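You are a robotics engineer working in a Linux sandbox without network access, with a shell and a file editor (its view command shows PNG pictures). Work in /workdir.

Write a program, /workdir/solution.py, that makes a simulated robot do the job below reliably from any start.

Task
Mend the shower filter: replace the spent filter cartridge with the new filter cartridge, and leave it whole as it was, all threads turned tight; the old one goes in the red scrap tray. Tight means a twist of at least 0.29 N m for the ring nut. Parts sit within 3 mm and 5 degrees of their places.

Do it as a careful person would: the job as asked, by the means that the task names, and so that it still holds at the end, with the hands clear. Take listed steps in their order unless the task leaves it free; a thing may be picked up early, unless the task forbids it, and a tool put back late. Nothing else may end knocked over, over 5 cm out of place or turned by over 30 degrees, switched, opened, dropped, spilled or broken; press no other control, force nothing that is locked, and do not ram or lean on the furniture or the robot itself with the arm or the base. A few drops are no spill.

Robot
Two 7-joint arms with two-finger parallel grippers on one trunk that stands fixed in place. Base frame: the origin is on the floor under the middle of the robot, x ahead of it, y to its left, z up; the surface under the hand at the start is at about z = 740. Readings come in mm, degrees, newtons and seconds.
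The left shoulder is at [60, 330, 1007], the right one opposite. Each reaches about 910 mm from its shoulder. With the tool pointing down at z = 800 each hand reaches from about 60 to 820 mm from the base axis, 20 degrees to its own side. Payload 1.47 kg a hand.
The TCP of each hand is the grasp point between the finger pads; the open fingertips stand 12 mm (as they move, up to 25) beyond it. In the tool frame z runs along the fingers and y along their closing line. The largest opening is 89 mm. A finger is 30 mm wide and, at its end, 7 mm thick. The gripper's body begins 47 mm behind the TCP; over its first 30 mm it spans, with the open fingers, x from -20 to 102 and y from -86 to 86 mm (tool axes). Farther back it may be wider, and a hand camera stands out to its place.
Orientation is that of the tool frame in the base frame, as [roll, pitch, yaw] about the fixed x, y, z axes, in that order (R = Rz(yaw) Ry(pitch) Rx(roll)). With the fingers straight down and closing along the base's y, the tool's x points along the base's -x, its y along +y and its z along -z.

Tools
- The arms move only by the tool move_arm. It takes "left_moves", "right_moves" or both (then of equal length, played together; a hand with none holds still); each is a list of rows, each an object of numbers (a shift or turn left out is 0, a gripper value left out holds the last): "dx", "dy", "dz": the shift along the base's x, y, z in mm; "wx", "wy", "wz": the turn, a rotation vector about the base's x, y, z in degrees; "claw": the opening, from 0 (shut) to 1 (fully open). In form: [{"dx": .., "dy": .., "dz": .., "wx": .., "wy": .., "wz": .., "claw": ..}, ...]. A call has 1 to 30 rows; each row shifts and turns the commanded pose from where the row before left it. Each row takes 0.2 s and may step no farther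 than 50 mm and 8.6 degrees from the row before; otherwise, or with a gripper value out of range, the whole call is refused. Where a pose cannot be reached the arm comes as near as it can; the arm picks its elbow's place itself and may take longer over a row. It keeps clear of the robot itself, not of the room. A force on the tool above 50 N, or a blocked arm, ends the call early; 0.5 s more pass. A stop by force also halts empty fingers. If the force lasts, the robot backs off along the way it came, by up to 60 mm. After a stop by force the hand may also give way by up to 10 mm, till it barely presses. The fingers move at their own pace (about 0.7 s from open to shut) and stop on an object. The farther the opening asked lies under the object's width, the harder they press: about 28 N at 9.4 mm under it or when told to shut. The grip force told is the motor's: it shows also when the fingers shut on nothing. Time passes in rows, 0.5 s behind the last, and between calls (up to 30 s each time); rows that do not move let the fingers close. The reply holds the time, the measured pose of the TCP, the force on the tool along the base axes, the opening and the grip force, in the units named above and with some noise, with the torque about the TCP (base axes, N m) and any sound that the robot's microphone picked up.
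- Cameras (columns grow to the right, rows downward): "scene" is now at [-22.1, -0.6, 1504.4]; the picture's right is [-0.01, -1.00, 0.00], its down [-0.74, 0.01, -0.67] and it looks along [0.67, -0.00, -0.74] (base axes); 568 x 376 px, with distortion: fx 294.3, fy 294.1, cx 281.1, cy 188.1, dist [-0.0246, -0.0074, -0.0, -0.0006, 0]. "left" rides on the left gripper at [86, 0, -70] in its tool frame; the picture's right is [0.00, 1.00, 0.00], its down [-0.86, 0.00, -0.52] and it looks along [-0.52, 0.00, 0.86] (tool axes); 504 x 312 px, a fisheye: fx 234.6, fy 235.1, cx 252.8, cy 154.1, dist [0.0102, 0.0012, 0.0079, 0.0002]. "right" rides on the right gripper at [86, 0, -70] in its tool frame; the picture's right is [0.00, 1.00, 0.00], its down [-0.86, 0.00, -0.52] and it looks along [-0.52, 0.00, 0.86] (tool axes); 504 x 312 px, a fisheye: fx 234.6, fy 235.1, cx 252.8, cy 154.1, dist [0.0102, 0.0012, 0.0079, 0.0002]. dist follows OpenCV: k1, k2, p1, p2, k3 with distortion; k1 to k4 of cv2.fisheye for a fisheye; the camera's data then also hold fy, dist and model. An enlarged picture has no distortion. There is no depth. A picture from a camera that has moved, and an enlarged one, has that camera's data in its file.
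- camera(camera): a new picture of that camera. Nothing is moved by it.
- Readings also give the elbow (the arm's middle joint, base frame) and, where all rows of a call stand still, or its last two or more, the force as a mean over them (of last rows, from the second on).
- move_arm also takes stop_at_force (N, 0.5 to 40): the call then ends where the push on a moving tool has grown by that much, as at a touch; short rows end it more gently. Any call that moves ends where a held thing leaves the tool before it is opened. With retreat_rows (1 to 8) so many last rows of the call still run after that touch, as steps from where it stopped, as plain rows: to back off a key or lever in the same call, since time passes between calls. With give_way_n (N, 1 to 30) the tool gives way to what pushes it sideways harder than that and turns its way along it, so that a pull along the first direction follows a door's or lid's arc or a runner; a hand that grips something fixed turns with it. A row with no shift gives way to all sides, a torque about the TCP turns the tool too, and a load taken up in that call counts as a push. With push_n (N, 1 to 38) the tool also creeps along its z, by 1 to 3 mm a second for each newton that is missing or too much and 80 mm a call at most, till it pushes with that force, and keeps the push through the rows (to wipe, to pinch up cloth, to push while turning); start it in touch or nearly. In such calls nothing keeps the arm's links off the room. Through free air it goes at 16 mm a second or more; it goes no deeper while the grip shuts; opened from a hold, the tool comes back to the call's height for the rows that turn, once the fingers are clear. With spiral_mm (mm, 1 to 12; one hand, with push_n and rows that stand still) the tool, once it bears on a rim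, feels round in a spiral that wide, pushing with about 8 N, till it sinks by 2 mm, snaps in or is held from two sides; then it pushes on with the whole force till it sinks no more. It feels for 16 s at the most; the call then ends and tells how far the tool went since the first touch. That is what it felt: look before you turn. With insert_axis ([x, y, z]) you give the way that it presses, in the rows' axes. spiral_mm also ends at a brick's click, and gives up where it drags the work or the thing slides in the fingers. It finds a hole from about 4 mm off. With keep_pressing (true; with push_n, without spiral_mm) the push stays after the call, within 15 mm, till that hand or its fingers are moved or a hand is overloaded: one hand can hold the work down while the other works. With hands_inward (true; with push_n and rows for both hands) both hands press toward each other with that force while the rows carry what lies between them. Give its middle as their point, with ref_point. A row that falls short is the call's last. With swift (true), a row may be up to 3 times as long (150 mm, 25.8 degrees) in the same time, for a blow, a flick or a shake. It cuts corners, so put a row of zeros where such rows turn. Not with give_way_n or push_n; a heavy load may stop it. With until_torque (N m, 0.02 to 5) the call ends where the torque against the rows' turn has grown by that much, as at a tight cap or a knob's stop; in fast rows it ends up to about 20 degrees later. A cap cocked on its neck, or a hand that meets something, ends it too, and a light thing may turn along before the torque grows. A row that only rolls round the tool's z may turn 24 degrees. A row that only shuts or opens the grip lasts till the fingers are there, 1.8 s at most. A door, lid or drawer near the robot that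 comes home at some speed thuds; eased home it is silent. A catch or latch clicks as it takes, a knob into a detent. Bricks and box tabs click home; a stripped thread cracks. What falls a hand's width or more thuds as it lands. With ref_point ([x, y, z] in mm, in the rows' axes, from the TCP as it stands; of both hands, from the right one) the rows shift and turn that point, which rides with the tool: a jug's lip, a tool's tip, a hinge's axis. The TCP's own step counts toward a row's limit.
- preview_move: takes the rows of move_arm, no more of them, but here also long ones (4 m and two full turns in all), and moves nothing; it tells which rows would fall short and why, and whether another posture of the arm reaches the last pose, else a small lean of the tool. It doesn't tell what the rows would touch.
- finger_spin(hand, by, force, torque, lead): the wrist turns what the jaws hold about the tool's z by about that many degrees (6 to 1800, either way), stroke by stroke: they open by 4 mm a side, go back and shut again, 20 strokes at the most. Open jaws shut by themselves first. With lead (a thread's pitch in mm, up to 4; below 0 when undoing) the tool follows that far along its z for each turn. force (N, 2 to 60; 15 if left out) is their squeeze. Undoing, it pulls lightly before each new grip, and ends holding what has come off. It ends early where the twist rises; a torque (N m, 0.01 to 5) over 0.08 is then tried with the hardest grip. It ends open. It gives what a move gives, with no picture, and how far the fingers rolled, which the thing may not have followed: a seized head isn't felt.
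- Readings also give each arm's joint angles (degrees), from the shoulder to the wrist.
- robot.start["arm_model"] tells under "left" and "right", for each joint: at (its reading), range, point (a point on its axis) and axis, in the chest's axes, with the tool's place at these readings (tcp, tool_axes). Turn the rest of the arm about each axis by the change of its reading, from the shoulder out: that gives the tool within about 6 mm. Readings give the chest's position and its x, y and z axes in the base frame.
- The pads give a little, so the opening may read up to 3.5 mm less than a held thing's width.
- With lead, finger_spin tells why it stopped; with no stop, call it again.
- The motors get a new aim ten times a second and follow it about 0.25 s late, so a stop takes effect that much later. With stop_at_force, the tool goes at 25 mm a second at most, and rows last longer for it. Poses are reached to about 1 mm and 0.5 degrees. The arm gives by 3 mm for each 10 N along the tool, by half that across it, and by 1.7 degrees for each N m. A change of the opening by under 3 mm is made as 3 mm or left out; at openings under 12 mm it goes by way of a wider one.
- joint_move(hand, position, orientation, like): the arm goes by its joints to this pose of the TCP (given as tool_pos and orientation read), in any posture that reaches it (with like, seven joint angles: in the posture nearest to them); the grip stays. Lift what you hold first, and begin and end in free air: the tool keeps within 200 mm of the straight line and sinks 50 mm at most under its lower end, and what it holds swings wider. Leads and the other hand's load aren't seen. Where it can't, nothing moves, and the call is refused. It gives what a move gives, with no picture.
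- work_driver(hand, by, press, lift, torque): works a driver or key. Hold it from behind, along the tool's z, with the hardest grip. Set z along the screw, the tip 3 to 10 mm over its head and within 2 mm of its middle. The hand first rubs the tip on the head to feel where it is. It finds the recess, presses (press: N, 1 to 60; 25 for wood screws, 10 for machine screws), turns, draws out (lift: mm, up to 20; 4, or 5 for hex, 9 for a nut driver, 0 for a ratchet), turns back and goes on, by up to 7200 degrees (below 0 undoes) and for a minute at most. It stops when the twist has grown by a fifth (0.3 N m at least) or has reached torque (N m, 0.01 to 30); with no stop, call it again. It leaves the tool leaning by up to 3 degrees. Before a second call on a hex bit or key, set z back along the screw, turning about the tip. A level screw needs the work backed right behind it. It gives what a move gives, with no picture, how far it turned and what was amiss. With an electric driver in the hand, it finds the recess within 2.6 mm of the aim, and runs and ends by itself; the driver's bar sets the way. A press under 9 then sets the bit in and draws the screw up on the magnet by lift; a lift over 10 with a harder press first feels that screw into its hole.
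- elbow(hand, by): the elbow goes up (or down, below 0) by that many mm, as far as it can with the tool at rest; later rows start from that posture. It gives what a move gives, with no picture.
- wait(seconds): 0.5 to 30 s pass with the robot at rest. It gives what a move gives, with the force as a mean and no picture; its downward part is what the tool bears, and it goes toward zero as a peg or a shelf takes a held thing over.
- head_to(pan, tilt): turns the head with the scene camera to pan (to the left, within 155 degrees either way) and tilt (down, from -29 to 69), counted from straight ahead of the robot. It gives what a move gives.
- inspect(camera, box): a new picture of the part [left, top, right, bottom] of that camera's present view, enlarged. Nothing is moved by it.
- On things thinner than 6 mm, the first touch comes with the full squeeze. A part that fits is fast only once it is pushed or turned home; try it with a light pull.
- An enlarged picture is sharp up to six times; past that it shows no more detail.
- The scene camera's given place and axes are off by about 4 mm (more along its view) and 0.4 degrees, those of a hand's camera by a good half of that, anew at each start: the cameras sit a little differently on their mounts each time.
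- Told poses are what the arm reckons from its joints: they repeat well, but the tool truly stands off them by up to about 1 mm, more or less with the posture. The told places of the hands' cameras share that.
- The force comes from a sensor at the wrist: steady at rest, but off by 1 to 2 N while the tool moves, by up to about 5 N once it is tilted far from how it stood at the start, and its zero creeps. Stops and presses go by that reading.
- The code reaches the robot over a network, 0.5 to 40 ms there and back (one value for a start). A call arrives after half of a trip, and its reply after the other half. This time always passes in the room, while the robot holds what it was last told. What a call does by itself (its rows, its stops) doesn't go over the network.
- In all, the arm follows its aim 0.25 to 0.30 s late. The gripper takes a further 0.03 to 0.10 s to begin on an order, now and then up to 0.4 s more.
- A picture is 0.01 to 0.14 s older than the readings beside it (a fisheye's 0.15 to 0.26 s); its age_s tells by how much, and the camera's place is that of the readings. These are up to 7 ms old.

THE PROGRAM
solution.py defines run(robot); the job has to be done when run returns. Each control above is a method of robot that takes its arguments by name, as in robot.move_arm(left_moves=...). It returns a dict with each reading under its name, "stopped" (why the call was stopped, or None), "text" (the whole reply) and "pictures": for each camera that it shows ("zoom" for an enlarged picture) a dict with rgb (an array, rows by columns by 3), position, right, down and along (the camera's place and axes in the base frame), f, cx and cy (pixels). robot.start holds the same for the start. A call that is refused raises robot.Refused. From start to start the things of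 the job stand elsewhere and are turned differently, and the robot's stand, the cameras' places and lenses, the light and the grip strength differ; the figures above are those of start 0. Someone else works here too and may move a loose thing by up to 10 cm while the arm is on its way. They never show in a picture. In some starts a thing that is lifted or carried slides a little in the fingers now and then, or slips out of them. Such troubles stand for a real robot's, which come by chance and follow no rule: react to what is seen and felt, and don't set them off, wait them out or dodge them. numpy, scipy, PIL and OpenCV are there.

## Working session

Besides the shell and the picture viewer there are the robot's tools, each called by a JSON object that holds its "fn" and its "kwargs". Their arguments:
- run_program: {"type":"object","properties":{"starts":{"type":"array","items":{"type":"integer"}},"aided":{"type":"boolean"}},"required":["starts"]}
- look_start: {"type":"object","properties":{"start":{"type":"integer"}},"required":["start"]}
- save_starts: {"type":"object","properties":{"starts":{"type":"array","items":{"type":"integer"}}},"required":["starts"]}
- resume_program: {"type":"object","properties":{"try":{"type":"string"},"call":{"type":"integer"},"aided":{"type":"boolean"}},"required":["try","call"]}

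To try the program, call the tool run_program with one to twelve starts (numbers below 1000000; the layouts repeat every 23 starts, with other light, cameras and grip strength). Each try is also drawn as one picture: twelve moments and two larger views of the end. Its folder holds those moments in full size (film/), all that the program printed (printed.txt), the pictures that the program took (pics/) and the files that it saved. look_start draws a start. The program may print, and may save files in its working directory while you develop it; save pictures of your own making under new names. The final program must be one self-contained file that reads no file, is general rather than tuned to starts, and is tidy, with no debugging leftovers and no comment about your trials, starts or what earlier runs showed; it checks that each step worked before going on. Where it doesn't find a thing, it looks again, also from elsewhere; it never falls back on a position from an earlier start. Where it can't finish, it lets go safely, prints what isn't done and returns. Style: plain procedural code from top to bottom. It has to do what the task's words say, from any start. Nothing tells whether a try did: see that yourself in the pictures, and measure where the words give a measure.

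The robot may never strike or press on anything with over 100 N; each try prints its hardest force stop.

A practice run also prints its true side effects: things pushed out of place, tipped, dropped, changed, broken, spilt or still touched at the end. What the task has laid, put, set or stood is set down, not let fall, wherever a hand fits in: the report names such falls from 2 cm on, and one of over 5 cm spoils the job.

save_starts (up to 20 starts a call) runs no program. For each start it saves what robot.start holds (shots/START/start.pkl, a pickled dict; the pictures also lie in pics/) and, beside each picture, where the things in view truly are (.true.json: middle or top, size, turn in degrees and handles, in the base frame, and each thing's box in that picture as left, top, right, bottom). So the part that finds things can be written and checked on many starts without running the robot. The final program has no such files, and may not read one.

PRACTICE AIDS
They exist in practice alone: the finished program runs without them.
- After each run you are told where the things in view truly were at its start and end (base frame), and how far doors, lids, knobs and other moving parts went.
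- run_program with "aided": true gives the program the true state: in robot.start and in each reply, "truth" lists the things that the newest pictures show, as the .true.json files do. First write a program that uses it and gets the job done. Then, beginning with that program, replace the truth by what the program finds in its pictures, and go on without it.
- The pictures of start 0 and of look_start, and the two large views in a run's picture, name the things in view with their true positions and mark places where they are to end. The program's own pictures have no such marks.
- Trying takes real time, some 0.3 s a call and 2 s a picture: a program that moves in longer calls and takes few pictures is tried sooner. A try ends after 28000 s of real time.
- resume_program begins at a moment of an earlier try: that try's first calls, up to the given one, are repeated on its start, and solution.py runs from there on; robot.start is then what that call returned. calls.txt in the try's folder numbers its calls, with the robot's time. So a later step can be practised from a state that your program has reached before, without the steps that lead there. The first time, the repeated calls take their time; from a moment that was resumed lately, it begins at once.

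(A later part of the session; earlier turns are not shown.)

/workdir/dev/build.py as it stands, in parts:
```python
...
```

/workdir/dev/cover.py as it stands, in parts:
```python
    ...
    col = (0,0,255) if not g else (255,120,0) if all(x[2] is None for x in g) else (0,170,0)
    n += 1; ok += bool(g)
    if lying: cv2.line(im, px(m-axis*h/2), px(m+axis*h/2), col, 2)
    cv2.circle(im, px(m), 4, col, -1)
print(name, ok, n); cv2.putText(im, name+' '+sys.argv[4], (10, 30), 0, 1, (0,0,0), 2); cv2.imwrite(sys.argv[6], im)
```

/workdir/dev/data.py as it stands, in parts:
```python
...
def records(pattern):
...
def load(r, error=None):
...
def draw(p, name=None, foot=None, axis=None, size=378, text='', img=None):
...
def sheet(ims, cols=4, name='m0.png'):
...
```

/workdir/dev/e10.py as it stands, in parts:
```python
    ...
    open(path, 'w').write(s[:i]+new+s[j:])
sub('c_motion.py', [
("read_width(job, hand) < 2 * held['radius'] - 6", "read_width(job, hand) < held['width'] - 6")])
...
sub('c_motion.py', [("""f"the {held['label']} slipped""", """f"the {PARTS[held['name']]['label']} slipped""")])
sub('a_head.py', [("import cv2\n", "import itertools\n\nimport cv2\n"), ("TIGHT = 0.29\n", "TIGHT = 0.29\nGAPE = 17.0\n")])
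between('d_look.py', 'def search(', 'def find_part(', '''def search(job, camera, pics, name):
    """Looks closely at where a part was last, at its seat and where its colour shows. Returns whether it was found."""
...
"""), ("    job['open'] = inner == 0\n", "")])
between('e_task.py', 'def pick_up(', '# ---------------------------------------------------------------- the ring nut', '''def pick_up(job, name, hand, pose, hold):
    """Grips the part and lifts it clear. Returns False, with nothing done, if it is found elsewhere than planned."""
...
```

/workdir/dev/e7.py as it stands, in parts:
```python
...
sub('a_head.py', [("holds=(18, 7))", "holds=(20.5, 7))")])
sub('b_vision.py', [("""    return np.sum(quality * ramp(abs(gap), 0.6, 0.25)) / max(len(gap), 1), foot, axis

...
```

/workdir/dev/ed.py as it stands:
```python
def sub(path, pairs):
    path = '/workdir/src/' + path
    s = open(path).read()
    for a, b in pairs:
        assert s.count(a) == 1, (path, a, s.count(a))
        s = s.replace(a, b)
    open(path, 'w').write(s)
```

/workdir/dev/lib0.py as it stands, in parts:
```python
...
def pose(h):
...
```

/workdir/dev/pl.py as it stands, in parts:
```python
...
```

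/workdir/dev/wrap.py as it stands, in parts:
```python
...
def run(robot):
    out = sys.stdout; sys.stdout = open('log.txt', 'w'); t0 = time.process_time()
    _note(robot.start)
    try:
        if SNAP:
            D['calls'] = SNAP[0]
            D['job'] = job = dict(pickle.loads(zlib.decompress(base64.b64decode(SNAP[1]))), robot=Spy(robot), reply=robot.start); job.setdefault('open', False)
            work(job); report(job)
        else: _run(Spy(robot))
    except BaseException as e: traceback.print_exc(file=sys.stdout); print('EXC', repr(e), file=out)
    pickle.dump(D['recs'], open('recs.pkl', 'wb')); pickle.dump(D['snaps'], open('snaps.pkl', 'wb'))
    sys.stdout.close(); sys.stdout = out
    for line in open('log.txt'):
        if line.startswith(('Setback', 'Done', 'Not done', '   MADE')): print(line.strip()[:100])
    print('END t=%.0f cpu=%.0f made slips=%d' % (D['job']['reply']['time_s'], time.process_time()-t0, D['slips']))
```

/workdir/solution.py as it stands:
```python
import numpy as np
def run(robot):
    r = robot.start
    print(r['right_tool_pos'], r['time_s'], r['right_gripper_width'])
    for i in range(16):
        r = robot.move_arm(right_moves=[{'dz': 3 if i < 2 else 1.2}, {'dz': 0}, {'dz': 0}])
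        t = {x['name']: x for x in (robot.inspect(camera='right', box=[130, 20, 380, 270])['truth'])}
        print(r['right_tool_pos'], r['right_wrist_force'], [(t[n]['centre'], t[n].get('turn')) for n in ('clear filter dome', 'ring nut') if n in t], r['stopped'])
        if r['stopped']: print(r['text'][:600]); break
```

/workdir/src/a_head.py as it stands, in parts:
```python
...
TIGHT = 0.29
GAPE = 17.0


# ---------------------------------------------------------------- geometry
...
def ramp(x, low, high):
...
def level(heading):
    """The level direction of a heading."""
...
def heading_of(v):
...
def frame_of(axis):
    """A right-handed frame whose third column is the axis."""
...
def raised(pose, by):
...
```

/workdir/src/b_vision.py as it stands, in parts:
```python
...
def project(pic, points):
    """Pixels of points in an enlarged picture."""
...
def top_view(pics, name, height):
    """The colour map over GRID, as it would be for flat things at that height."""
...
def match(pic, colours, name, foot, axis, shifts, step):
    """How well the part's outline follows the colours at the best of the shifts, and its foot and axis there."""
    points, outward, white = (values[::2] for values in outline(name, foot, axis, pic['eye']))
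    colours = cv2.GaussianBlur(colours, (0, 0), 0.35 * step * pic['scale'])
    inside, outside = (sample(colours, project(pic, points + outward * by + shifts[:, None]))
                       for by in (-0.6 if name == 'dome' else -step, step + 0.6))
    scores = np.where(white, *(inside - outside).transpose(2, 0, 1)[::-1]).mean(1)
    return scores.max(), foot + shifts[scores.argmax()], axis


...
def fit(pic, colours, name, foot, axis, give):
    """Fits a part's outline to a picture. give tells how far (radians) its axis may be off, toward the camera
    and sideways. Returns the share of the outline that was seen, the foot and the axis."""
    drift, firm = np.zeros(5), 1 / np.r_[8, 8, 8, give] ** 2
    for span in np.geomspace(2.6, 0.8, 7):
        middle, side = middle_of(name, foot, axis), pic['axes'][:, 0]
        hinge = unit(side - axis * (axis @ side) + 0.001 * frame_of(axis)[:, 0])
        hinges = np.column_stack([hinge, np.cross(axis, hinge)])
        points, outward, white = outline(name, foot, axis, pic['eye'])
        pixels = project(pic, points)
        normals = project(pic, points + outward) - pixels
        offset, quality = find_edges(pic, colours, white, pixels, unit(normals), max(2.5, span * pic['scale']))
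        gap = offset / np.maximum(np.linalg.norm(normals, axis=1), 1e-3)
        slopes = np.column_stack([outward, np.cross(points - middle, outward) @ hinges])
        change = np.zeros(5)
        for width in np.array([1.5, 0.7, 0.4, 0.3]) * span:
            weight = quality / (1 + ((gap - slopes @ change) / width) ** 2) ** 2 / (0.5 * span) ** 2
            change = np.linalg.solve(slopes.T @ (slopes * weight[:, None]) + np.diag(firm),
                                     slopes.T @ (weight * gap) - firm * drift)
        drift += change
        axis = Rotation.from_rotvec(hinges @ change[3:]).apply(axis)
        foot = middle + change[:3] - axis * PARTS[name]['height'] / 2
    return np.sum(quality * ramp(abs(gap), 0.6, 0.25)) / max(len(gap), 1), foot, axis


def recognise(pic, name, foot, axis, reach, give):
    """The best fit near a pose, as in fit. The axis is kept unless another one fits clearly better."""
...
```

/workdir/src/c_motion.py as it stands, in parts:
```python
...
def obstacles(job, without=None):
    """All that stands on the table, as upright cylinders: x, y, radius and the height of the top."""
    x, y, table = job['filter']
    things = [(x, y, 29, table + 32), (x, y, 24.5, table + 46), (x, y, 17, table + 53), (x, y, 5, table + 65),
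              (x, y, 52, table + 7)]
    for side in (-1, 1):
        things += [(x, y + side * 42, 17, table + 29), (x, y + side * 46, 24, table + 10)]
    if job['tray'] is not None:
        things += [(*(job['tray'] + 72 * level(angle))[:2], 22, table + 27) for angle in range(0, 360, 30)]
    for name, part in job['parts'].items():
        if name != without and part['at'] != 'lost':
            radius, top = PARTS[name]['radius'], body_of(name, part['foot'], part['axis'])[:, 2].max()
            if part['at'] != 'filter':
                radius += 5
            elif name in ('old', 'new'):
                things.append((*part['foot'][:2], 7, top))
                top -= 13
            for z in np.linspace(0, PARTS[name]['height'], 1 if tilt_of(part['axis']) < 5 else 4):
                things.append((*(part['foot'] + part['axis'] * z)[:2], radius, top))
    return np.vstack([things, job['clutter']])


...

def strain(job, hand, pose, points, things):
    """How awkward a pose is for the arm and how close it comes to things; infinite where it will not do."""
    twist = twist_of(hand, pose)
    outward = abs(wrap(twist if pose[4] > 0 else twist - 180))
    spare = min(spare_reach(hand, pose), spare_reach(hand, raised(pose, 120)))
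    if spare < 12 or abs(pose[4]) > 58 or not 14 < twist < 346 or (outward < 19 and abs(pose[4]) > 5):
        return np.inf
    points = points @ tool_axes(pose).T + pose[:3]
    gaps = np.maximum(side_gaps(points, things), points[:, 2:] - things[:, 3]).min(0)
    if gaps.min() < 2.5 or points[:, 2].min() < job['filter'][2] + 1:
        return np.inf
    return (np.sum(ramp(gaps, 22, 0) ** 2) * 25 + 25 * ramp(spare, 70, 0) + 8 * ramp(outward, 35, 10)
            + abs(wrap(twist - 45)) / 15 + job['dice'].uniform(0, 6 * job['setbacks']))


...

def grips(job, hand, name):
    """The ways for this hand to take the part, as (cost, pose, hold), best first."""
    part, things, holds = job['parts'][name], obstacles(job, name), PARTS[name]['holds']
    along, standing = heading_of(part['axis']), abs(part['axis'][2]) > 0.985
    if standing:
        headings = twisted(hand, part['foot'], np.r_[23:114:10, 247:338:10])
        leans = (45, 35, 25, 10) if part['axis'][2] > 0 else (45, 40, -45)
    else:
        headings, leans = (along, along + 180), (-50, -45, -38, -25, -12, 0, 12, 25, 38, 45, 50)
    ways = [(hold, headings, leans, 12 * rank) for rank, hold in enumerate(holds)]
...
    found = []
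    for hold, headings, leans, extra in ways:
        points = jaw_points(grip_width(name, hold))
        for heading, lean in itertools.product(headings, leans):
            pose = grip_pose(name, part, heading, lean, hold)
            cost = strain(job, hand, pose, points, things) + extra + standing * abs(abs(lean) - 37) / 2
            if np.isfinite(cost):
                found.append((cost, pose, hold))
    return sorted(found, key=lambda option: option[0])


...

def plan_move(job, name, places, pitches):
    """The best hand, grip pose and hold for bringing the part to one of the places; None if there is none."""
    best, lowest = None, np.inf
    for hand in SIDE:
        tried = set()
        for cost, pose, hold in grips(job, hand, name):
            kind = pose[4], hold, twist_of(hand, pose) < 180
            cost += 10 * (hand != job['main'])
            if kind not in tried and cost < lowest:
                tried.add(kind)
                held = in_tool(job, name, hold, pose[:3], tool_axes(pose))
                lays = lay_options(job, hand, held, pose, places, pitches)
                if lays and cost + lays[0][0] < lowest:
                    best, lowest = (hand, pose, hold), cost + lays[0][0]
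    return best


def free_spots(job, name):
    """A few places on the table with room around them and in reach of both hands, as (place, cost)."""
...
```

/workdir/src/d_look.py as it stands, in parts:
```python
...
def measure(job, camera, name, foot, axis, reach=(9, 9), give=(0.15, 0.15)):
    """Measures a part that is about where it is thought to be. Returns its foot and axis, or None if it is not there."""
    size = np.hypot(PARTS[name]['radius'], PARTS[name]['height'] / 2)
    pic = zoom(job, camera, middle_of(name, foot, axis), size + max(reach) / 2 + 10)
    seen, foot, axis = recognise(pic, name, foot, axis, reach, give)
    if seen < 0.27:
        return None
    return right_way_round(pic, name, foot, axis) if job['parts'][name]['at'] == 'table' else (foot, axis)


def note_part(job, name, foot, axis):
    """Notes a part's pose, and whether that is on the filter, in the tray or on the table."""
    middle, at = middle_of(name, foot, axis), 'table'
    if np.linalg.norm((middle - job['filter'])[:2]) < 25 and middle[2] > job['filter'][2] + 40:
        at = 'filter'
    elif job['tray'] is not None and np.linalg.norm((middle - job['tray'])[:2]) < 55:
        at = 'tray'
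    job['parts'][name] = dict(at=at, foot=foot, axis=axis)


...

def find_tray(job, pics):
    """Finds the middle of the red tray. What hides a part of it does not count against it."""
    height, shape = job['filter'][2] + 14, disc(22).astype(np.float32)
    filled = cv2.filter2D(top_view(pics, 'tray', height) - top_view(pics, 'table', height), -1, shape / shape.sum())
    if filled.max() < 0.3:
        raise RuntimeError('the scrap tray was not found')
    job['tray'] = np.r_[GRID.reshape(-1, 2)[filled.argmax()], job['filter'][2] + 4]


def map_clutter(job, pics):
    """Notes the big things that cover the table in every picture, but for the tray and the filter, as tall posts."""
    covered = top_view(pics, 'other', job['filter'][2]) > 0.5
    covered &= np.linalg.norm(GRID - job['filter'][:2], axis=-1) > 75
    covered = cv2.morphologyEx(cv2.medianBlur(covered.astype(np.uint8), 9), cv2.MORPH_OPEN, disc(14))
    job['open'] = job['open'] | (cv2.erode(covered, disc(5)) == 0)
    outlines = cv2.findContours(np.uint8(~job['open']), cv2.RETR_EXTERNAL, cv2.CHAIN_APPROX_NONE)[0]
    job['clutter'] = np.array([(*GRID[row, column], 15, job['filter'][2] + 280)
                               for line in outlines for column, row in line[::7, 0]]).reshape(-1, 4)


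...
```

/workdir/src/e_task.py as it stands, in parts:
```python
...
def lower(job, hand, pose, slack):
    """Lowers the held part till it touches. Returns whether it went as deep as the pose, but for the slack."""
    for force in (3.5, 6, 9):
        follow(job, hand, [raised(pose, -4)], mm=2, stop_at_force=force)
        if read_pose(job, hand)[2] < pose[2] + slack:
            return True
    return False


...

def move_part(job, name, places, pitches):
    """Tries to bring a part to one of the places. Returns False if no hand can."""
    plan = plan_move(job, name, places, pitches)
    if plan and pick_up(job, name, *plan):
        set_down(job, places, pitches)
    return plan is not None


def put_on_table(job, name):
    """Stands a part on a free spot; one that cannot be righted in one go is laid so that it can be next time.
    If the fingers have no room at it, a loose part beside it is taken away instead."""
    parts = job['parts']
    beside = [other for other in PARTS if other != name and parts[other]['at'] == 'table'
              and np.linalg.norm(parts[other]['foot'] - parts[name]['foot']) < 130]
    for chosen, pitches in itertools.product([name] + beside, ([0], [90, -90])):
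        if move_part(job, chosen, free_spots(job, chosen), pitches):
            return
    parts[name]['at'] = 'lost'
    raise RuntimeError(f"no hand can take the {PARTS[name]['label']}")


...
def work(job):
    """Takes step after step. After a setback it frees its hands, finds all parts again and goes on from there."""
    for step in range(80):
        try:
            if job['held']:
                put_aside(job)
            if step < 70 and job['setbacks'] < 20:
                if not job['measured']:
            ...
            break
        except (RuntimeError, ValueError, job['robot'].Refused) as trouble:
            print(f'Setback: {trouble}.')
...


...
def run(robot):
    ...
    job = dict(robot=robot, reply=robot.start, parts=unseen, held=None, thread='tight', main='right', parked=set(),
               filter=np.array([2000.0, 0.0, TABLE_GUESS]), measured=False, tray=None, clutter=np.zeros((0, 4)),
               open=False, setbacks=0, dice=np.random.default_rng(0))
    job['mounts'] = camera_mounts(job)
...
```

View /workdir/m0.png

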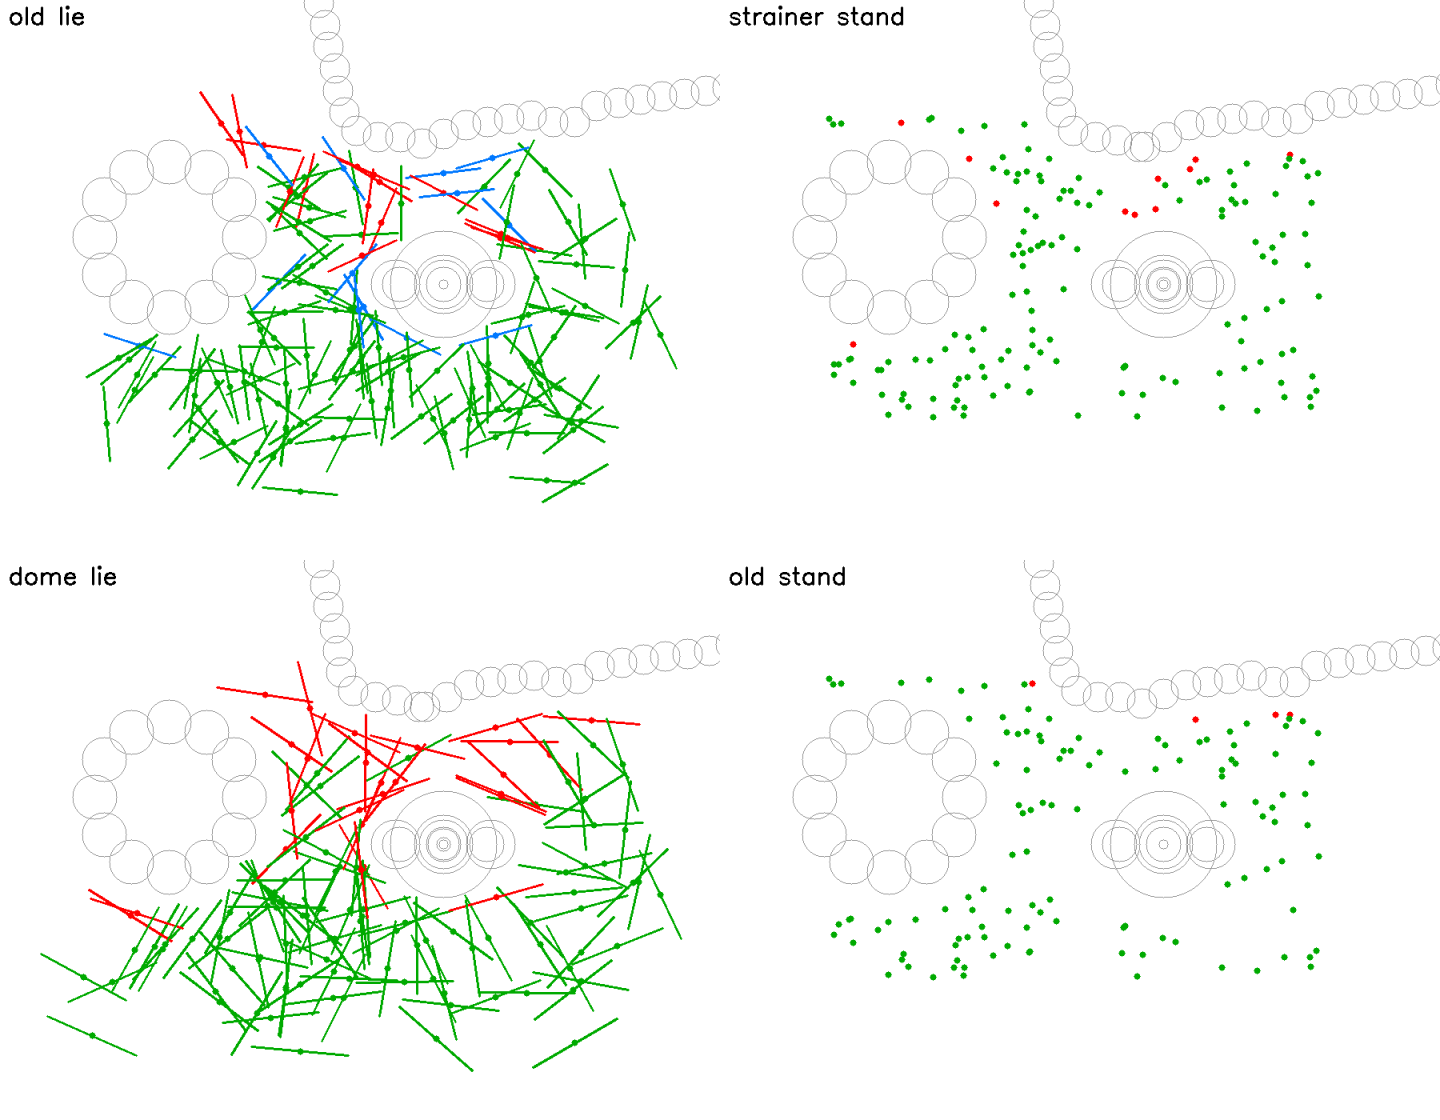

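```bash
cd /workdir/dev && cat > e11.py <<'E'
from ed import sub
sub('c_motion.py', [("""    ways = [(hold, headings, leans, 12 * rank) for rank, hold in enumerate(holds)]
    if abs(part['axis'][2]) < 0.3 and PARTS[name]['height'] < 80:
        ways.append((None, (along - 90, along + 90), (25, 10, 40, 0), 100))
""", """    ways = [(hold, headings, leans, 12 * rank) for rank, hold in enumerate(holds)]
    if abs(part['axis'][2]) < 0.3:
        ways += [(hold, along + np.array([-15, 15, 165, 195]), leans, 70) for hold in holds]
        ways += [(None, (along - 90, along + 90), (25, 10, 40, 0), 100)] * (PARTS[name]['height'] < 80)
""")])
E
python3 e11.py; cat > why.py <<'E'
import re
s = open('cover.py').read()
s = s.replace("    n += 1; ok += bool(g)\n", """    n += 1; ok += bool(g)
    if not g:
        res = []
        for label, a, b in (('reach', 'spare < 12', 'spare < -15'), ('outward', '(outward < 19 and abs(pose[4]) > 5)', 'False'), ('twist', 'not 14 < twist < 346', 'False'), ('gap', 'gaps.min() < 2.5', 'gaps.min() < -4')):
            ns = {}; exec(src.replace(a, b), ns)
            if ns['grips'](job, 'left', name)+ns['grips'](job, 'right', name): res.append(label)
        print(m.round(), round(float(heading_of(axis))), res)
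""")
exec(s)
E
(python3 why.py 028_start8 302 old lie 150 /tmp/c1.png > /tmp/o1 & python3 why.py 028_start8 269 strainer stand 150 /tmp/c2.png > /tmp/o2; wait; python3 why.py 028_start8 243 dome lie 120 /tmp/c3.png); cat /tmp/o1 /tmp/o2
```

```text
[716. 159. 762.] -23 ['twist', 'gap']
[635. 176. 762.] 30 ['gap']
[787. 228. 762.] 14 []
[588. 400. 762.] 59 ['gap']
[755.  36. 762.] -91 []
[676. 178. 762.] -23 []
[764. 184. 762.] 66 []
[705.  44. 762.] -112 ['gap']
[745. 172. 762.] 54 ['gap']
[590. 394. 762.] 72 []
[769.  49. 762.] 106 []
[750. 124. 762.] 76 []
[703.  44. 762.] -112 ['gap']
[705. 157. 762.] -71 ['gap']
[716. 145. 762.] -38 ['twist', 'gap']
[689. 245. 762.] -174 ['gap']
[606.  49. 762.] 106 ['gap']
[800. 271. 762.] -99 ['reach']
[776. -43. 762.] 85 []
dome 101 120
[751.  60. 757.] -44 ['reach', 'outward', 'gap']
[736. 172. 757.] 59 ['gap']
[749. 248. 757.] -124 ['reach', 'gap']
[705.  44. 757.] -112 ['gap']
[595. 327. 757.] 98 ['twist', 'gap']
[775.  73. 757.] 89 []
[701.  45. 757.] -112 ['gap']
[738. 176. 757.] 67 []
[790. 272. 757.] -99 ['reach']
[811. 313. 757.] -146 ['gap']
[702. 145. 757.] -60 ['gap']
old 139 150
[726. 136. 748.] 0 ['gap']
[781. -22. 748.] 0 ['gap']
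[776.  68. 748.] 0 ['gap']
[759. 181. 748.] 0 ['gap']
[781.  -9. 748.] 0 ['gap']
[758. 104. 748.] 0 ['gap']
[777. 286. 748.] 0 ['gap']
[729. 107. 748.] 0 ['gap']
[735. 260. 748.] 0 ['gap']
[812. 351. 748.] 0 ['gap']
[723. 127. 748.] 0 ['gap']
[599. 398. 748.] 0 ['gap']
strainer 138 150
```

```bash
cd /workdir/dev && cat > e12.py <<'E'
from ed import sub
def between(path, a, b, new):
    path = '/workdir/src/'+path; s = open(path).read(); i, j = s.index(a), s.index(b)
    open(path, 'w').write(s[:i]+new+s[j:])
between('d_look.py', 'def find_tray(', 'def map_clutter(', '''def find_tray(job, pics):
    """Finds the red tray, which stands where it shows both at the table's height and at that of its rim."""
    table = job['filter'][2]
    red = np.minimum(top_view(pics, 'tray', table), top_view(pics, 'tray', table + 24))
    filled = cv2.blur(red, (41, 41))
    if filled.max() < 0.3:
        raise RuntimeError('the scrap tray was not found')
    near = np.linalg.norm(GRID - GRID.reshape(-1, 2)[filled.argmax()], axis=-1) < 115
    corners = cv2.boxPoints(cv2.minAreaRect(np.float32(GRID[near & (cv2.medianBlur(red, 3) > 0.5)])))
    rim = np.linspace(corners, np.roll(corners, 1, 0), 10, endpoint=False).reshape(-1, 2)
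    job['tray'] = np.r_[corners.mean(0), table + 4]
    job['rim'] = np.array([(*point, 6, table + 27) for point in rim])


''')
sub('d_look.py', [("job['tray'] is not None and np.linalg.norm((middle - job['tray'])[:2]) < 55:", "len(job['rim']) and cv2.pointPolygonTest(np.float32(job['rim'][:, :2]), middle[:2].tolist(), True) > 12:")])
sub('c_motion.py', [("""    if job['tray'] is not None:
        things += [(*(job['tray'] + 72 * level(angle))[:2], 22, table + 27) for angle in range(0, 360, 30)]
""", ""), ("np.vstack([things, job['clutter']])", "np.vstack([things, job['rim'], job['clutter']])"),
("def strain(job, hand, pose, points, things):", "def strain(job, hand, pose, points, things, margin=MARGIN):"),
("gaps.min() < 2.5 or", "gaps.min() < margin or"),
("    return (np.sum(ramp(gaps, 22, 0) ** 2) * 25 + 25", "    return (np.sum(np.sort(np.maximum(1 - gaps / 22, 0))[-4:] ** 2) * 25 + 25"),
("def grips(job, hand, name):", "def grips(job, hand, name, margin):"),
("cost = strain(job, hand, pose, points, things) + extra + standing", "cost = strain(job, hand, pose, points, things, margin) + extra + standing"),
("def plan_move(job, name, places, pitches):", "def plan_move(job, name, places, pitches, margin):"),
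("in grips(job, hand, name):", "in grips(job, hand, name, margin):")])
sub('a_head.py', [("GAPE = 17.0\n", "GAPE = 17.0\nMARGIN = 2.5\n")])
sub('e_task.py', [("def move_part(job, name, places, pitches):", "def move_part(job, name, places, pitches, margin=MARGIN):"),
("plan = plan_move(job, name, places, pitches)", "plan = plan_move(job, name, places, pitches, margin)"),
("    If the fingers have no room at it, a loose part beside it is taken away instead.\"\"\"", "    Where the fingers have no room, a loose part beside it is taken away, or at last they feel their way in.\"\"\""),
("""    for chosen, pitches in itertools.product([name] + beside, ([0], [90, -90])):
        if move_part(job, chosen, free_spots(job, chosen), pitches):""", """    for margin, chosen, pitches in itertools.product((MARGIN, -5), [name] + beside, ([0], [90, -90])):
        if move_part(job, chosen, free_spots(job, chosen), pitches, margin):"""),
("tray=None, clutter=np.zeros((0, 4)),\n               open=False,", "tray=None, rim=np.zeros((0, 4)),\n               clutter=np.zeros((0, 4)), open=False,")])
w = open('wrap.py').read()
w = w.replace("job.setdefault('open', False)", "job.setdefault('open', False); job.setdefault('rim', np.zeros((0, 4)))")
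open('wrap.py', 'w').write(w)
E
python3 e12.py; cat > evt.py <<'E'
from data import *
last = None; ims = []
R = records(sys.argv[1])
for a, b in zip(R, R[1:]):
    if all(r['camera'] == 'scene' and 'ident' not in r and 'name' not in r for r in (a, b)) and a['filter'][0] < 1500 and a['error'].any():
        job = dict(filter=a['filter']); pics = [load(a), load(b)]
        find_tray(job, pics); rim = job['rim'][:4, :2]
        out = (job['tray'][:2]-a['filter'][:2]-[40, 260]).round(), np.linalg.norm(rim-np.roll(rim, 1, 0), axis=1)[:2].round(), round(float(heading_of(rim[1]-rim[0])))
        if str((a['run'], out)) != last: print(a['run'], a['n'], *out)
        last = str((a['run'], out))
E
python3 evt.py '028*' | head -50
```

```text
028_start1 11 [4. 1.] [129. 108.] 0
028_start1 17 [4. 3.] [126. 108.] 0
028_start17 12 [2. 1.] [126. 105.] 0
028_start19 10 [3. 2.] [129. 105.] 0
028_start19 59 [3. 3.] [126. 105.] 0
028_start19 80 [3. 2.] [129. 105.] 0
028_start22 11 [ 2. -1.] [126. 105.] 0
028_start4 10 [ 1. -1.] [123. 102.] 0
028_start8 10 [4. 0.] [126. 105.] 0
```

```bash
cd /workdir/dev && python3 - <<'E'
from ed import sub
sub('d_look.py', [("np.linspace(corners, np.roll(corners, 1, 0), 10, endpoint=False).reshape(-1, 2)", "np.linspace(corners, np.roll(corners, -1, 0), 10, endpoint=False, axis=1).reshape(-1, 2)")])
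E
sed -i "s/job\['rim'\]\[:4, :2\]/job['rim'][::10, :2]/" evt.py; cd .. && grep -n "stock call\|Setback" runs/028_start8/log.txt | head -9;  grep -n "stock call\|Setback" runs/028_start17/log.txt | head -4; python3 dev/build.py dev "" 028_start8 291
```

```text
10:== stock call 21 t=38 tight
17:== stock call 220 t=389 free
28:== stock call 243 t=427 free
41:Setback: the strainer ring slipped out of the fingers.
42:== stock call 269 t=464 free
53:Setback: the spent cartridge slipped out of the fingers.
54:== stock call 291 t=495 free
62:Setback: no hand can take the spent cartridge.
63:== stock call 302 t=500 free
12:== stock call 25 t=41 tight
19:== stock call 254 t=433 free
27:Setback: the clear dome slipped out of the fingers.
28:== stock call 271 t=464 free
1224 lines
```

{"fn": "resume_program", "kwargs": {"try": "028_start8", "call": 291, "aided": true}}

```text
start 8: the program ran to its end; ended at 1228 s after 397 calls; force stops 0; side effects: none; picture: runs/031_start8/film.png
truly, at the start (base frame, mm): new filter cartridge middle [737.0, -18.0, 776.0], turned 3.0 degrees; strainer ring middle [658.0, 100.0, 862.0], turned -90.0 degrees; clear filter dome middle [658.0, 100.0, 832.0], turned -90.0 degrees; ring nut middle [658.0, 100.0, 785.0], turned -90.0 degrees; spent filter cartridge middle [658.0, 100.0, 829.0], turned -90.0 degrees; scrap top [698.0, 360.0, 744.0], turned -90.0 degrees
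truly, at the end (base frame, mm): new filter cartridge middle [658.0, 100.0, 829.0], turned 9.0 degrees; strainer ring middle [658.0, 100.0, 862.0], turned -63.0 degrees; clear filter dome middle [658.0, 100.0, 832.0], turned -60.0 degrees; ring nut middle [658.0, 100.0, 785.0], turned -60.0 degrees; spent filter cartridge middle [702.0, 359.0, 780.0], turned 10.0 degrees; scrap top [698.0, 360.0, 744.0], turned -90.0 degrees
Done: the cartridge is replaced and the ring nut is tight.
END t=1228 cpu=22 made slips=0
```

```bash
cd /workdir && grep -v " s ident\|tray\|twist [-0-9.]* at" runs/031_start8/log.txt | cut -c1-170 | head -36; python3 dev/build.py dev "" 028_start17 271
```

```text
== stock call 291 t=495 free
pick_up t=500 old left [753.1 164.9 766.4   8.   25. ] twist 21 hold None
   #10 l old seen 0.51 [761.1 202.1 757.3] tilt 89.7 moved [ 0.7 -0.2  0.3] | true [766.0, 167.0, 756.0] tilt 90 err [ 0.1 -0.6  1.5]
   #11 l old seen 0.90 [760.6 202.3 757.5] tilt 89.7 moved [-0.5  0.2  0.2] | true [766.0, 167.0, 756.0] tilt 90 err [-0.4 -0.3  1.7]
lower t=555 [478.7 196.7 766.7  16.2  20. ] twist 34 now [479.8 196.1 784.2  16.3  20. ] held [-7.6 36.  13.4] False
let_go t=557 [479.1 197.4 767.8  16.5  20.3]
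   #12 l old seen 0.98 [477.  234.2 757.9] tilt 90.1 moved [-3.2 -1.1 -0.1] | true [488.0, 200.0, 756.0] tilt 90 err [-0.7 -0.3  1.8]
== stock call 323 t=561 free
pick_up t=564 old left [491.5 185.4 773.2 -73.5 -38. ] twist 305 hold 42
   #20 l old seen 0.96 [477.2 232.1 757.4] tilt 90.1 moved [ 0.2 -2.1 -0.5] | true [488.0, 200.0, 756.0] tilt 90 err [-0.5 -2.4  1.3]
   #21 l old seen 0.99 [477.3 232.5 757.2] tilt 90.1 moved [ 0.1  0.3 -0.2] | true [488.0, 200.0, 756.0] tilt 90 err [-0.4 -2.   1.1]
   #22 l old seen 0.67 [478.2 232.6 774.8] tilt 90.0 moved [ 0.1 -0.2 -0.5] | true [488.0, 200.0, 774.0] tilt 90 err [ 0.4 -1.9  0.8]
   #23 l old seen 0.63 [700.3 359.2 758.6] tilt 0.2 moved [ 0.1  0.3 -0.4] | true [701.0, 359.0, 793.0] tilt 0 err [-0.6  0.3  1.6]
lower t=597 [686.5 367.9 796.2 329.7  51.9] twist 326 now [687.1 368.9 809.4 -30.   52.1] held [30.4  0.3 44.3] False
let_go t=600 [687.  367.1 797.  -30.3  51.9]
   #24 l old seen 0.84 [701.1 359.1 746.8] tilt 0.1 moved [ 0.1 -0.1  1. ] | true [702.0, 359.0, 780.0] tilt 0 err [-0.8  0.1  2.8]
== stock call 352 t=603 free
pick_up t=610 new left [726.8 -19.3 794.9  15.8  35. ] twist 43 hold 42
   #32 l new seen 0.92 [735.9 -17.9 741. ] tilt 0.0 moved [ 1.  -0.9  0. ] | true [737.0, -18.0, 776.0] tilt 0 err [-1.2  0.1  1. ]
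   #33 l new seen 0.54 [736.3 -17.8 741.6] tilt 0.0 moved [0.4 0.1 0.6] | true [737.0, -18.0, 776.0] tilt 0 err [-0.8  0.2  1.6]
   #34 l new seen 0.36 [736.4 -18.1 758.8] tilt 0.2 moved [-0.4  0.1  0.5] | true [737.0, -18.0, 794.0] tilt 0 err [-0.6 -0.1  0.8]
   #35 l new seen 0.33 [657.2 100.1 824. ] tilt 0.3 moved [ 0.3  0.2 -0.3] | true [658.0, 100.0, 859.0] tilt 0 err [-0.6 -0.1  1. ]
lower t=639 [648.1  95.9 847.5  21.9  34.9] twist 44 now [647.6  96.  877.3  21.7  34.7] held [22.9  0.3 49.2] False
let_go t=643 [648.6  95.7 847.7  21.7  34.7]
   #36 l new seen 0.81 [656.8  99.4 793.8] tilt 0.2 moved [-0.2  0.2 -0.4] | true [658.0, 100.0, 829.0] tilt 0 err [-1.1 -0.5  0.8]
== stock call 381 t=646 free
pick_up t=652 strainer left [603.3 -14.4 773.4  11.1  35. ] twist 44 hold 20.5
   #43 l strainer seen 0.91 [611.7 -13.8 741.1] tilt 0.0 moved [ 0.3 -0.9  0.1] | true [613.0, -14.0, 747.0] tilt 0 err [-1.3  0.2  1.1]
   #44 l strainer seen 0.96 [611.9 -13.7 741.7] tilt 0.0 moved [0.2 0.1 0.6] | true [613.0, -14.0, 747.0] tilt 0 err [-1.1  0.3  1.7]
   #45 l strainer seen 0.72 [610.6 -13.1 758.3] tilt 0.3 moved [-0.8  0.1 -0.3] | true [612.0, -13.0, 764.0] tilt 1 err [-1.4 -0.1  1.3]
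   #46 l strainer seen 0.76 [657.6  99.2 883.8] tilt 0.5 moved [0.1 0.2 0.1] | true [659.0, 100.0, 889.0] tilt 0 err [-1.5 -0.8  1.8]
lower t=679 [650.8  93.8 888.3  41.9  35. ] twist 64 now [650.9  94.4 916.3  41.9  34.9] held [11.8  0.4 31.3] False
let_go t=683 [651.1  93.7 888.9  41.8  34.7]
   #47 l strainer seen 0.99 [656.3  98.8 856.8] tilt 0.4 moved [-0.6 -0.5  0.3] | true [658.0, 100.0, 862.0] tilt 0 err [-1.7 -1.1  1.8]
== stock call 410 t=685 free
pick_up t=691 dome left [483.   37.6 805.9   8.9  35. ] twist 44 hold 54
1224 lines
```

{"fn": "resume_program", "kwargs": {"try": "028_start17", "call": 271, "aided": true}}

```text
start 17: the program ran to its end; ended at 645 s after 134 calls; force stops 0; side effects: none; picture: runs/032_start17/film.png
truly, at the start (base frame, mm): new filter cartridge middle [731.0, -230.0, 776.0], turned -162.0 degrees; strainer ring middle [658.0, 0.0, 862.0], turned -90.0 degrees; clear filter dome middle [658.0, 0.0, 832.0], turned -90.0 degrees; ring nut middle [658.0, 0.0, 785.0], turned -90.0 degrees; spent filter cartridge middle [658.0, 0.0, 829.0], turned -90.0 degrees; scrap top [698.0, 260.0, 744.0], turned -90.0 degrees; red scrap tray middle [698.0, 260.0, 752.0], turned -90.0 degrees
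truly, at the end (base frame, mm): new filter cartridge middle [658.0, 0.0, 829.0], turned -141.0 degrees; strainer ring middle [658.0, 1.0, 862.0], turned -89.0 degrees; clear filter dome middle [521.0, -97.0, 765.0], turned -70.0 degrees; ring nut middle [560.0, -85.0, 768.0], turned 107.0 degrees; spent filter cartridge middle [700.0, 262.0, 780.0], turned -78.0 degrees; scrap top [698.0, 260.0, 744.0], turned -90.0 degrees; red scrap tray middle [698.0, 260.0, 752.0], turned -90.0 degrees; shower filter leaflet middle [905.0, 44.0, 873.0], turned -93.0 degrees
EXC error("OpenCV(4.12.0) /io/opencv/modules/imgproc/src/imgwarp.cpp:1703: error: (-215:Assertion failed) !_map1.empty() in function 'remap'\n")
END t=645 cpu=14 made slips=0
```

```bash
cd /workdir && grep -v "ident \(old\|new\|strainer\)\|tray" runs/032_start17/log.txt | cut -c1-190 | (head -12; echo ...; tail -42)
```

```text
== stock call 271 t=464 free
   #4 s ident dome at [583. -70. 762.] seen 0.47 [533.3 -95.6 761. ] tilt 85 head 18 | true [521.0, -97.0, 765.0] tilt 95 err [56.4 15.7 -0. ]
   #5 s ident dome at [658.  -0. 833.] seen 0.14 [663.5  -0.5 740.5] tilt 0 head -40 | true [521.0, -97.0, 765.0] tilt 95 err [142.5  96.5  22. ]
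   #6 s ident dome at [984. 510. 762.] seen 0.18 [965.7 489.4 740.5] tilt 0 head -1 | true [521.0, -97.0, 765.0] tilt 95 err [444.7 586.4  22. ]
   #7 s ident dome at [ 993. -468.  762.] seen 0.09 [1005.8 -432.   740.5] tilt 0 head 82 | true [521.0, -97.0, 765.0] tilt 95 err [ 484.8 -335.    22. ]
   #8 s ident dome at [ 492. -105.  762.] seen 0.91 [564.6 -83.3 771.1] tilt 95 head -163 | true [521.0, -97.0, 765.0] tilt 95 err [-0.6 -0.1  2. ]
   #9 s ident nut at [583. -70. 762.] seen 0.62 [568.8 -82.8 769.5] tilt 90 head -164 | true [560.0, -85.0, 768.0] tilt 90 err [ 0.1 -0.3  1.5]
   #10 s ident nut at [658.  -0. 785.] seen 0.01 [639.  -17.5 776.5] tilt 0 head 32 | true [560.0, -85.0, 768.0] tilt 90 err [79.  67.5 17.5]
   #11 s ident nut at [1047.  525.  762.] seen 0.21 [1054.2  539.5  740.5] tilt 0 head -149 | true [560.0, -85.0, 768.0] tilt 90 err [494.2 624.5 -18.5]
   #12 s ident nut at [585. -87. 762.] seen 0.60 [568.9 -82.6 769.5] tilt 90 head -164 | true [560.0, -85.0, 768.0] tilt 90 err [ 0.3 -0.1  1.5]
   #13 s ident nut at [1002.  522.  762.] seen 0.21 [1057.9  529.9  740.5] tilt 0 head -173 | true [560.0, -85.0, 768.0] tilt 90 err [497.9 614.9 -18.5]
   #14 s ident nut at [1047.  570.  762.] seen 0.21 [1057.8  529.9  740.5] tilt 0 head -176 | true [560.0, -85.0, 768.0] tilt 90 err [497.8 614.9 -18.5]
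...
File "solution.py", line 1303, in measure
    out = _measure(job, hand, name, foot, axis, *a, **k)
  File "solution.py", line 685, in measure
    seen, foot, axis = recognise(pic, name, foot, axis, reach, give)
                       ~~~~~~~~~^^^^^^^^^^^^^^^^^^^^^^^^^^^^^^^^^^^^
  File "solution.py", line 1301, in recognise
    out = _recognise(*a); D['seen'] = out[0]; return out
  File "solution.py", line 313, in recognise
    _, *start = match(pic, colours, name, middle - turned * PARTS[name]['height'] / 2, turned, shifts, 1.0)
                ~~~~~^^^^^^^^^^^^^^^^^^^^^^^^^^^^^^^^^^^^^^^^^^^^^^^^^^^^^^^^^^^^^^^^^^^^^^^^^^^^^^^^^^^^^^
  File "solution.py", line 257, in match
    inside, outside = (sample(colours, project(pic, points + outward * by + shifts[:, None]))
    ^^^^^^^^^^^^^^^
  File "solution.py", line 257, in <genexpr>
    inside, outside = (sample(colours, project(pic, points + outward * by + shifts[:, None]))
                       ~~~~~~^^^^^^^^^^^^^^^^^^^^^^^^^^^^^^^^^^^^^^^^^^^^^^^^^^^^^^^^^^^^^^^^
  File "solution.py", line 152, in sample
    values = cv2.remap(image, grid[..., 0], grid[..., 1], cv2.INTER_LINEAR)
cv2.error: OpenCV(4.12.0) /io/opencv/modules/imgproc/src/imgwarp.cpp:1703: error: (-215:Assertion failed) !_map1.empty() in function 'remap'
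```

```bash
cd /workdir && grep -v " s ident\|tray" runs/032_start17/log.txt | cut -c1-190 | grep -A8 "pick_up t=[0-9]* dome" | head -30; cd dev; cat > v1.py <<'E'
from data import *
R = records('032_start17')
ims = []
for r in R[-2:]:
    p = load(r); d = r['parts']['dome']
    print(r['frame'], p['eye'], d, (p['eye']-d['foot']) @ frame_of(d['axis']))
    ims.append(draw(p, 'dome', d['foot'], d['axis'], size=700, text='#%d' % r['n']))
sheet([i[:504] for i in ims], 2)
E
python3 v1.py
```

```text
pick_up t=629 dome left [ 492.  -105.9  775.7   17.2   38. ] twist 62 hold 68
   #62 l dome seen 0.93 [566.6 -83.9 769. ] tilt 95.1 moved [ 2.  -0.6 -2.1] | true [521.0, -97.0, 765.0] tilt 95 err [ 1.3 -0.6 -0.1]
Traceback (most recent call last):
  File "solution.py", line 1332, in run
    work(job); report(job)
    ~~~~^^^^^
  File "solution.py", line 1322, in work
    return _work(job)
  File "solution.py", line 1198, in work
(array([ 492.3, -105.7,  878.8]), array([[-0.75, -0.3 ,  0.59],
       [-0.23,  0.96,  0.18],
       [-0.62,  0.  , -0.79]])) [ 384.24 -138.51  881.38] {'at': 'table', 'foot': array([564.62, -83.35, 771.1 ]), 'axis': array([-0.95, -0.3 , -0.09])} [ -0.75 126.66 178.03]
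(array([ 493.5, -106.4,  772.8]), array([[-0.75, -0.3 ,  0.59],
       [-0.23,  0.96,  0.18],
       [-0.62,  0.  , -0.79]])) [ 385.34 -138.71  775.28] {'at': 'table', 'foot': array([566.57, -83.91, 769.05]), 'axis': array([-0.95, -0.3 , -0.09])} [ -1.36  23.06 188.02]
```

View /workdir/m0.png

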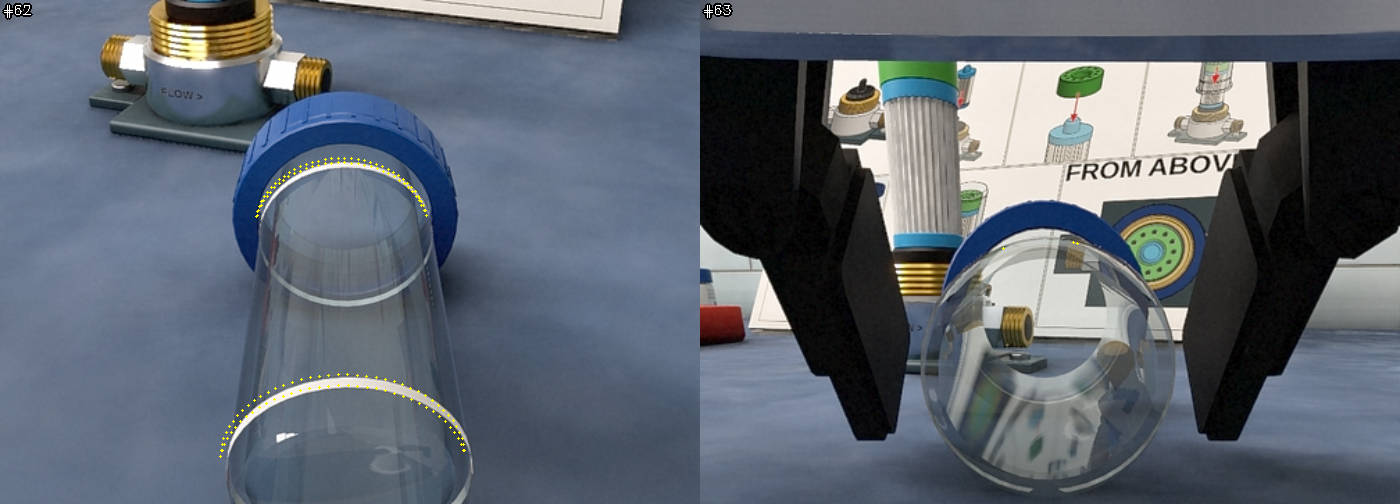

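```bash
cd /workdir/dev && cat > e13.py <<'E'
from ed import sub
sub('d_look.py', [('''    """Measures a part that is about where it is thought to be. Returns its foot and axis, or None if it is not there."""
''', '''    """Measures a part that is about where it is thought to be. Returns its foot and axis, or None if it is not there.
    The dome's bands do not show from its end, so such a view changes nothing."""
'''),
("""    seen, foot, axis = recognise(pic, name, foot, axis, reach, give)
    if seen < 0.27:""", """    if name == 'dome' and np.linalg.norm(np.cross(pic['eye'] - foot, axis)) < 60:
        return foot, axis
    seen, foot, axis = recognise(pic, name, foot, axis, reach, give)
    if seen < 0.27:""")])
sub('e_task.py', [("raised(pose, -4)", "raised(pose, -15)"), ("(RuntimeError, ValueError, job['robot'].Refused)", "(RuntimeError, ValueError, cv2.error, job['robot'].Refused)")])
sub('b_vision.py', [("""    colours = cv2.GaussianBlur(colours, (0, 0), 0.35 * step * pic['scale'])
""", """    if len(points) < 10:
        return 0, foot, axis
    colours = cv2.GaussianBlur(colours, (0, 0), 0.35 * step * pic['scale'])
"""), ("""        pixels = project(pic, points)
        normals""", """        if len(points) < 20:
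            return 0, foot, axis
        pixels = project(pic, points)
        normals"""), ("/ max(len(gap), 1), foot", "/ len(gap), foot")])
E
python3 e13.py; cd ..; python3 dev/build.py dev "SLIP.update(p=0.55, most=5, seed=2)"
```

```text
1231 lines
```

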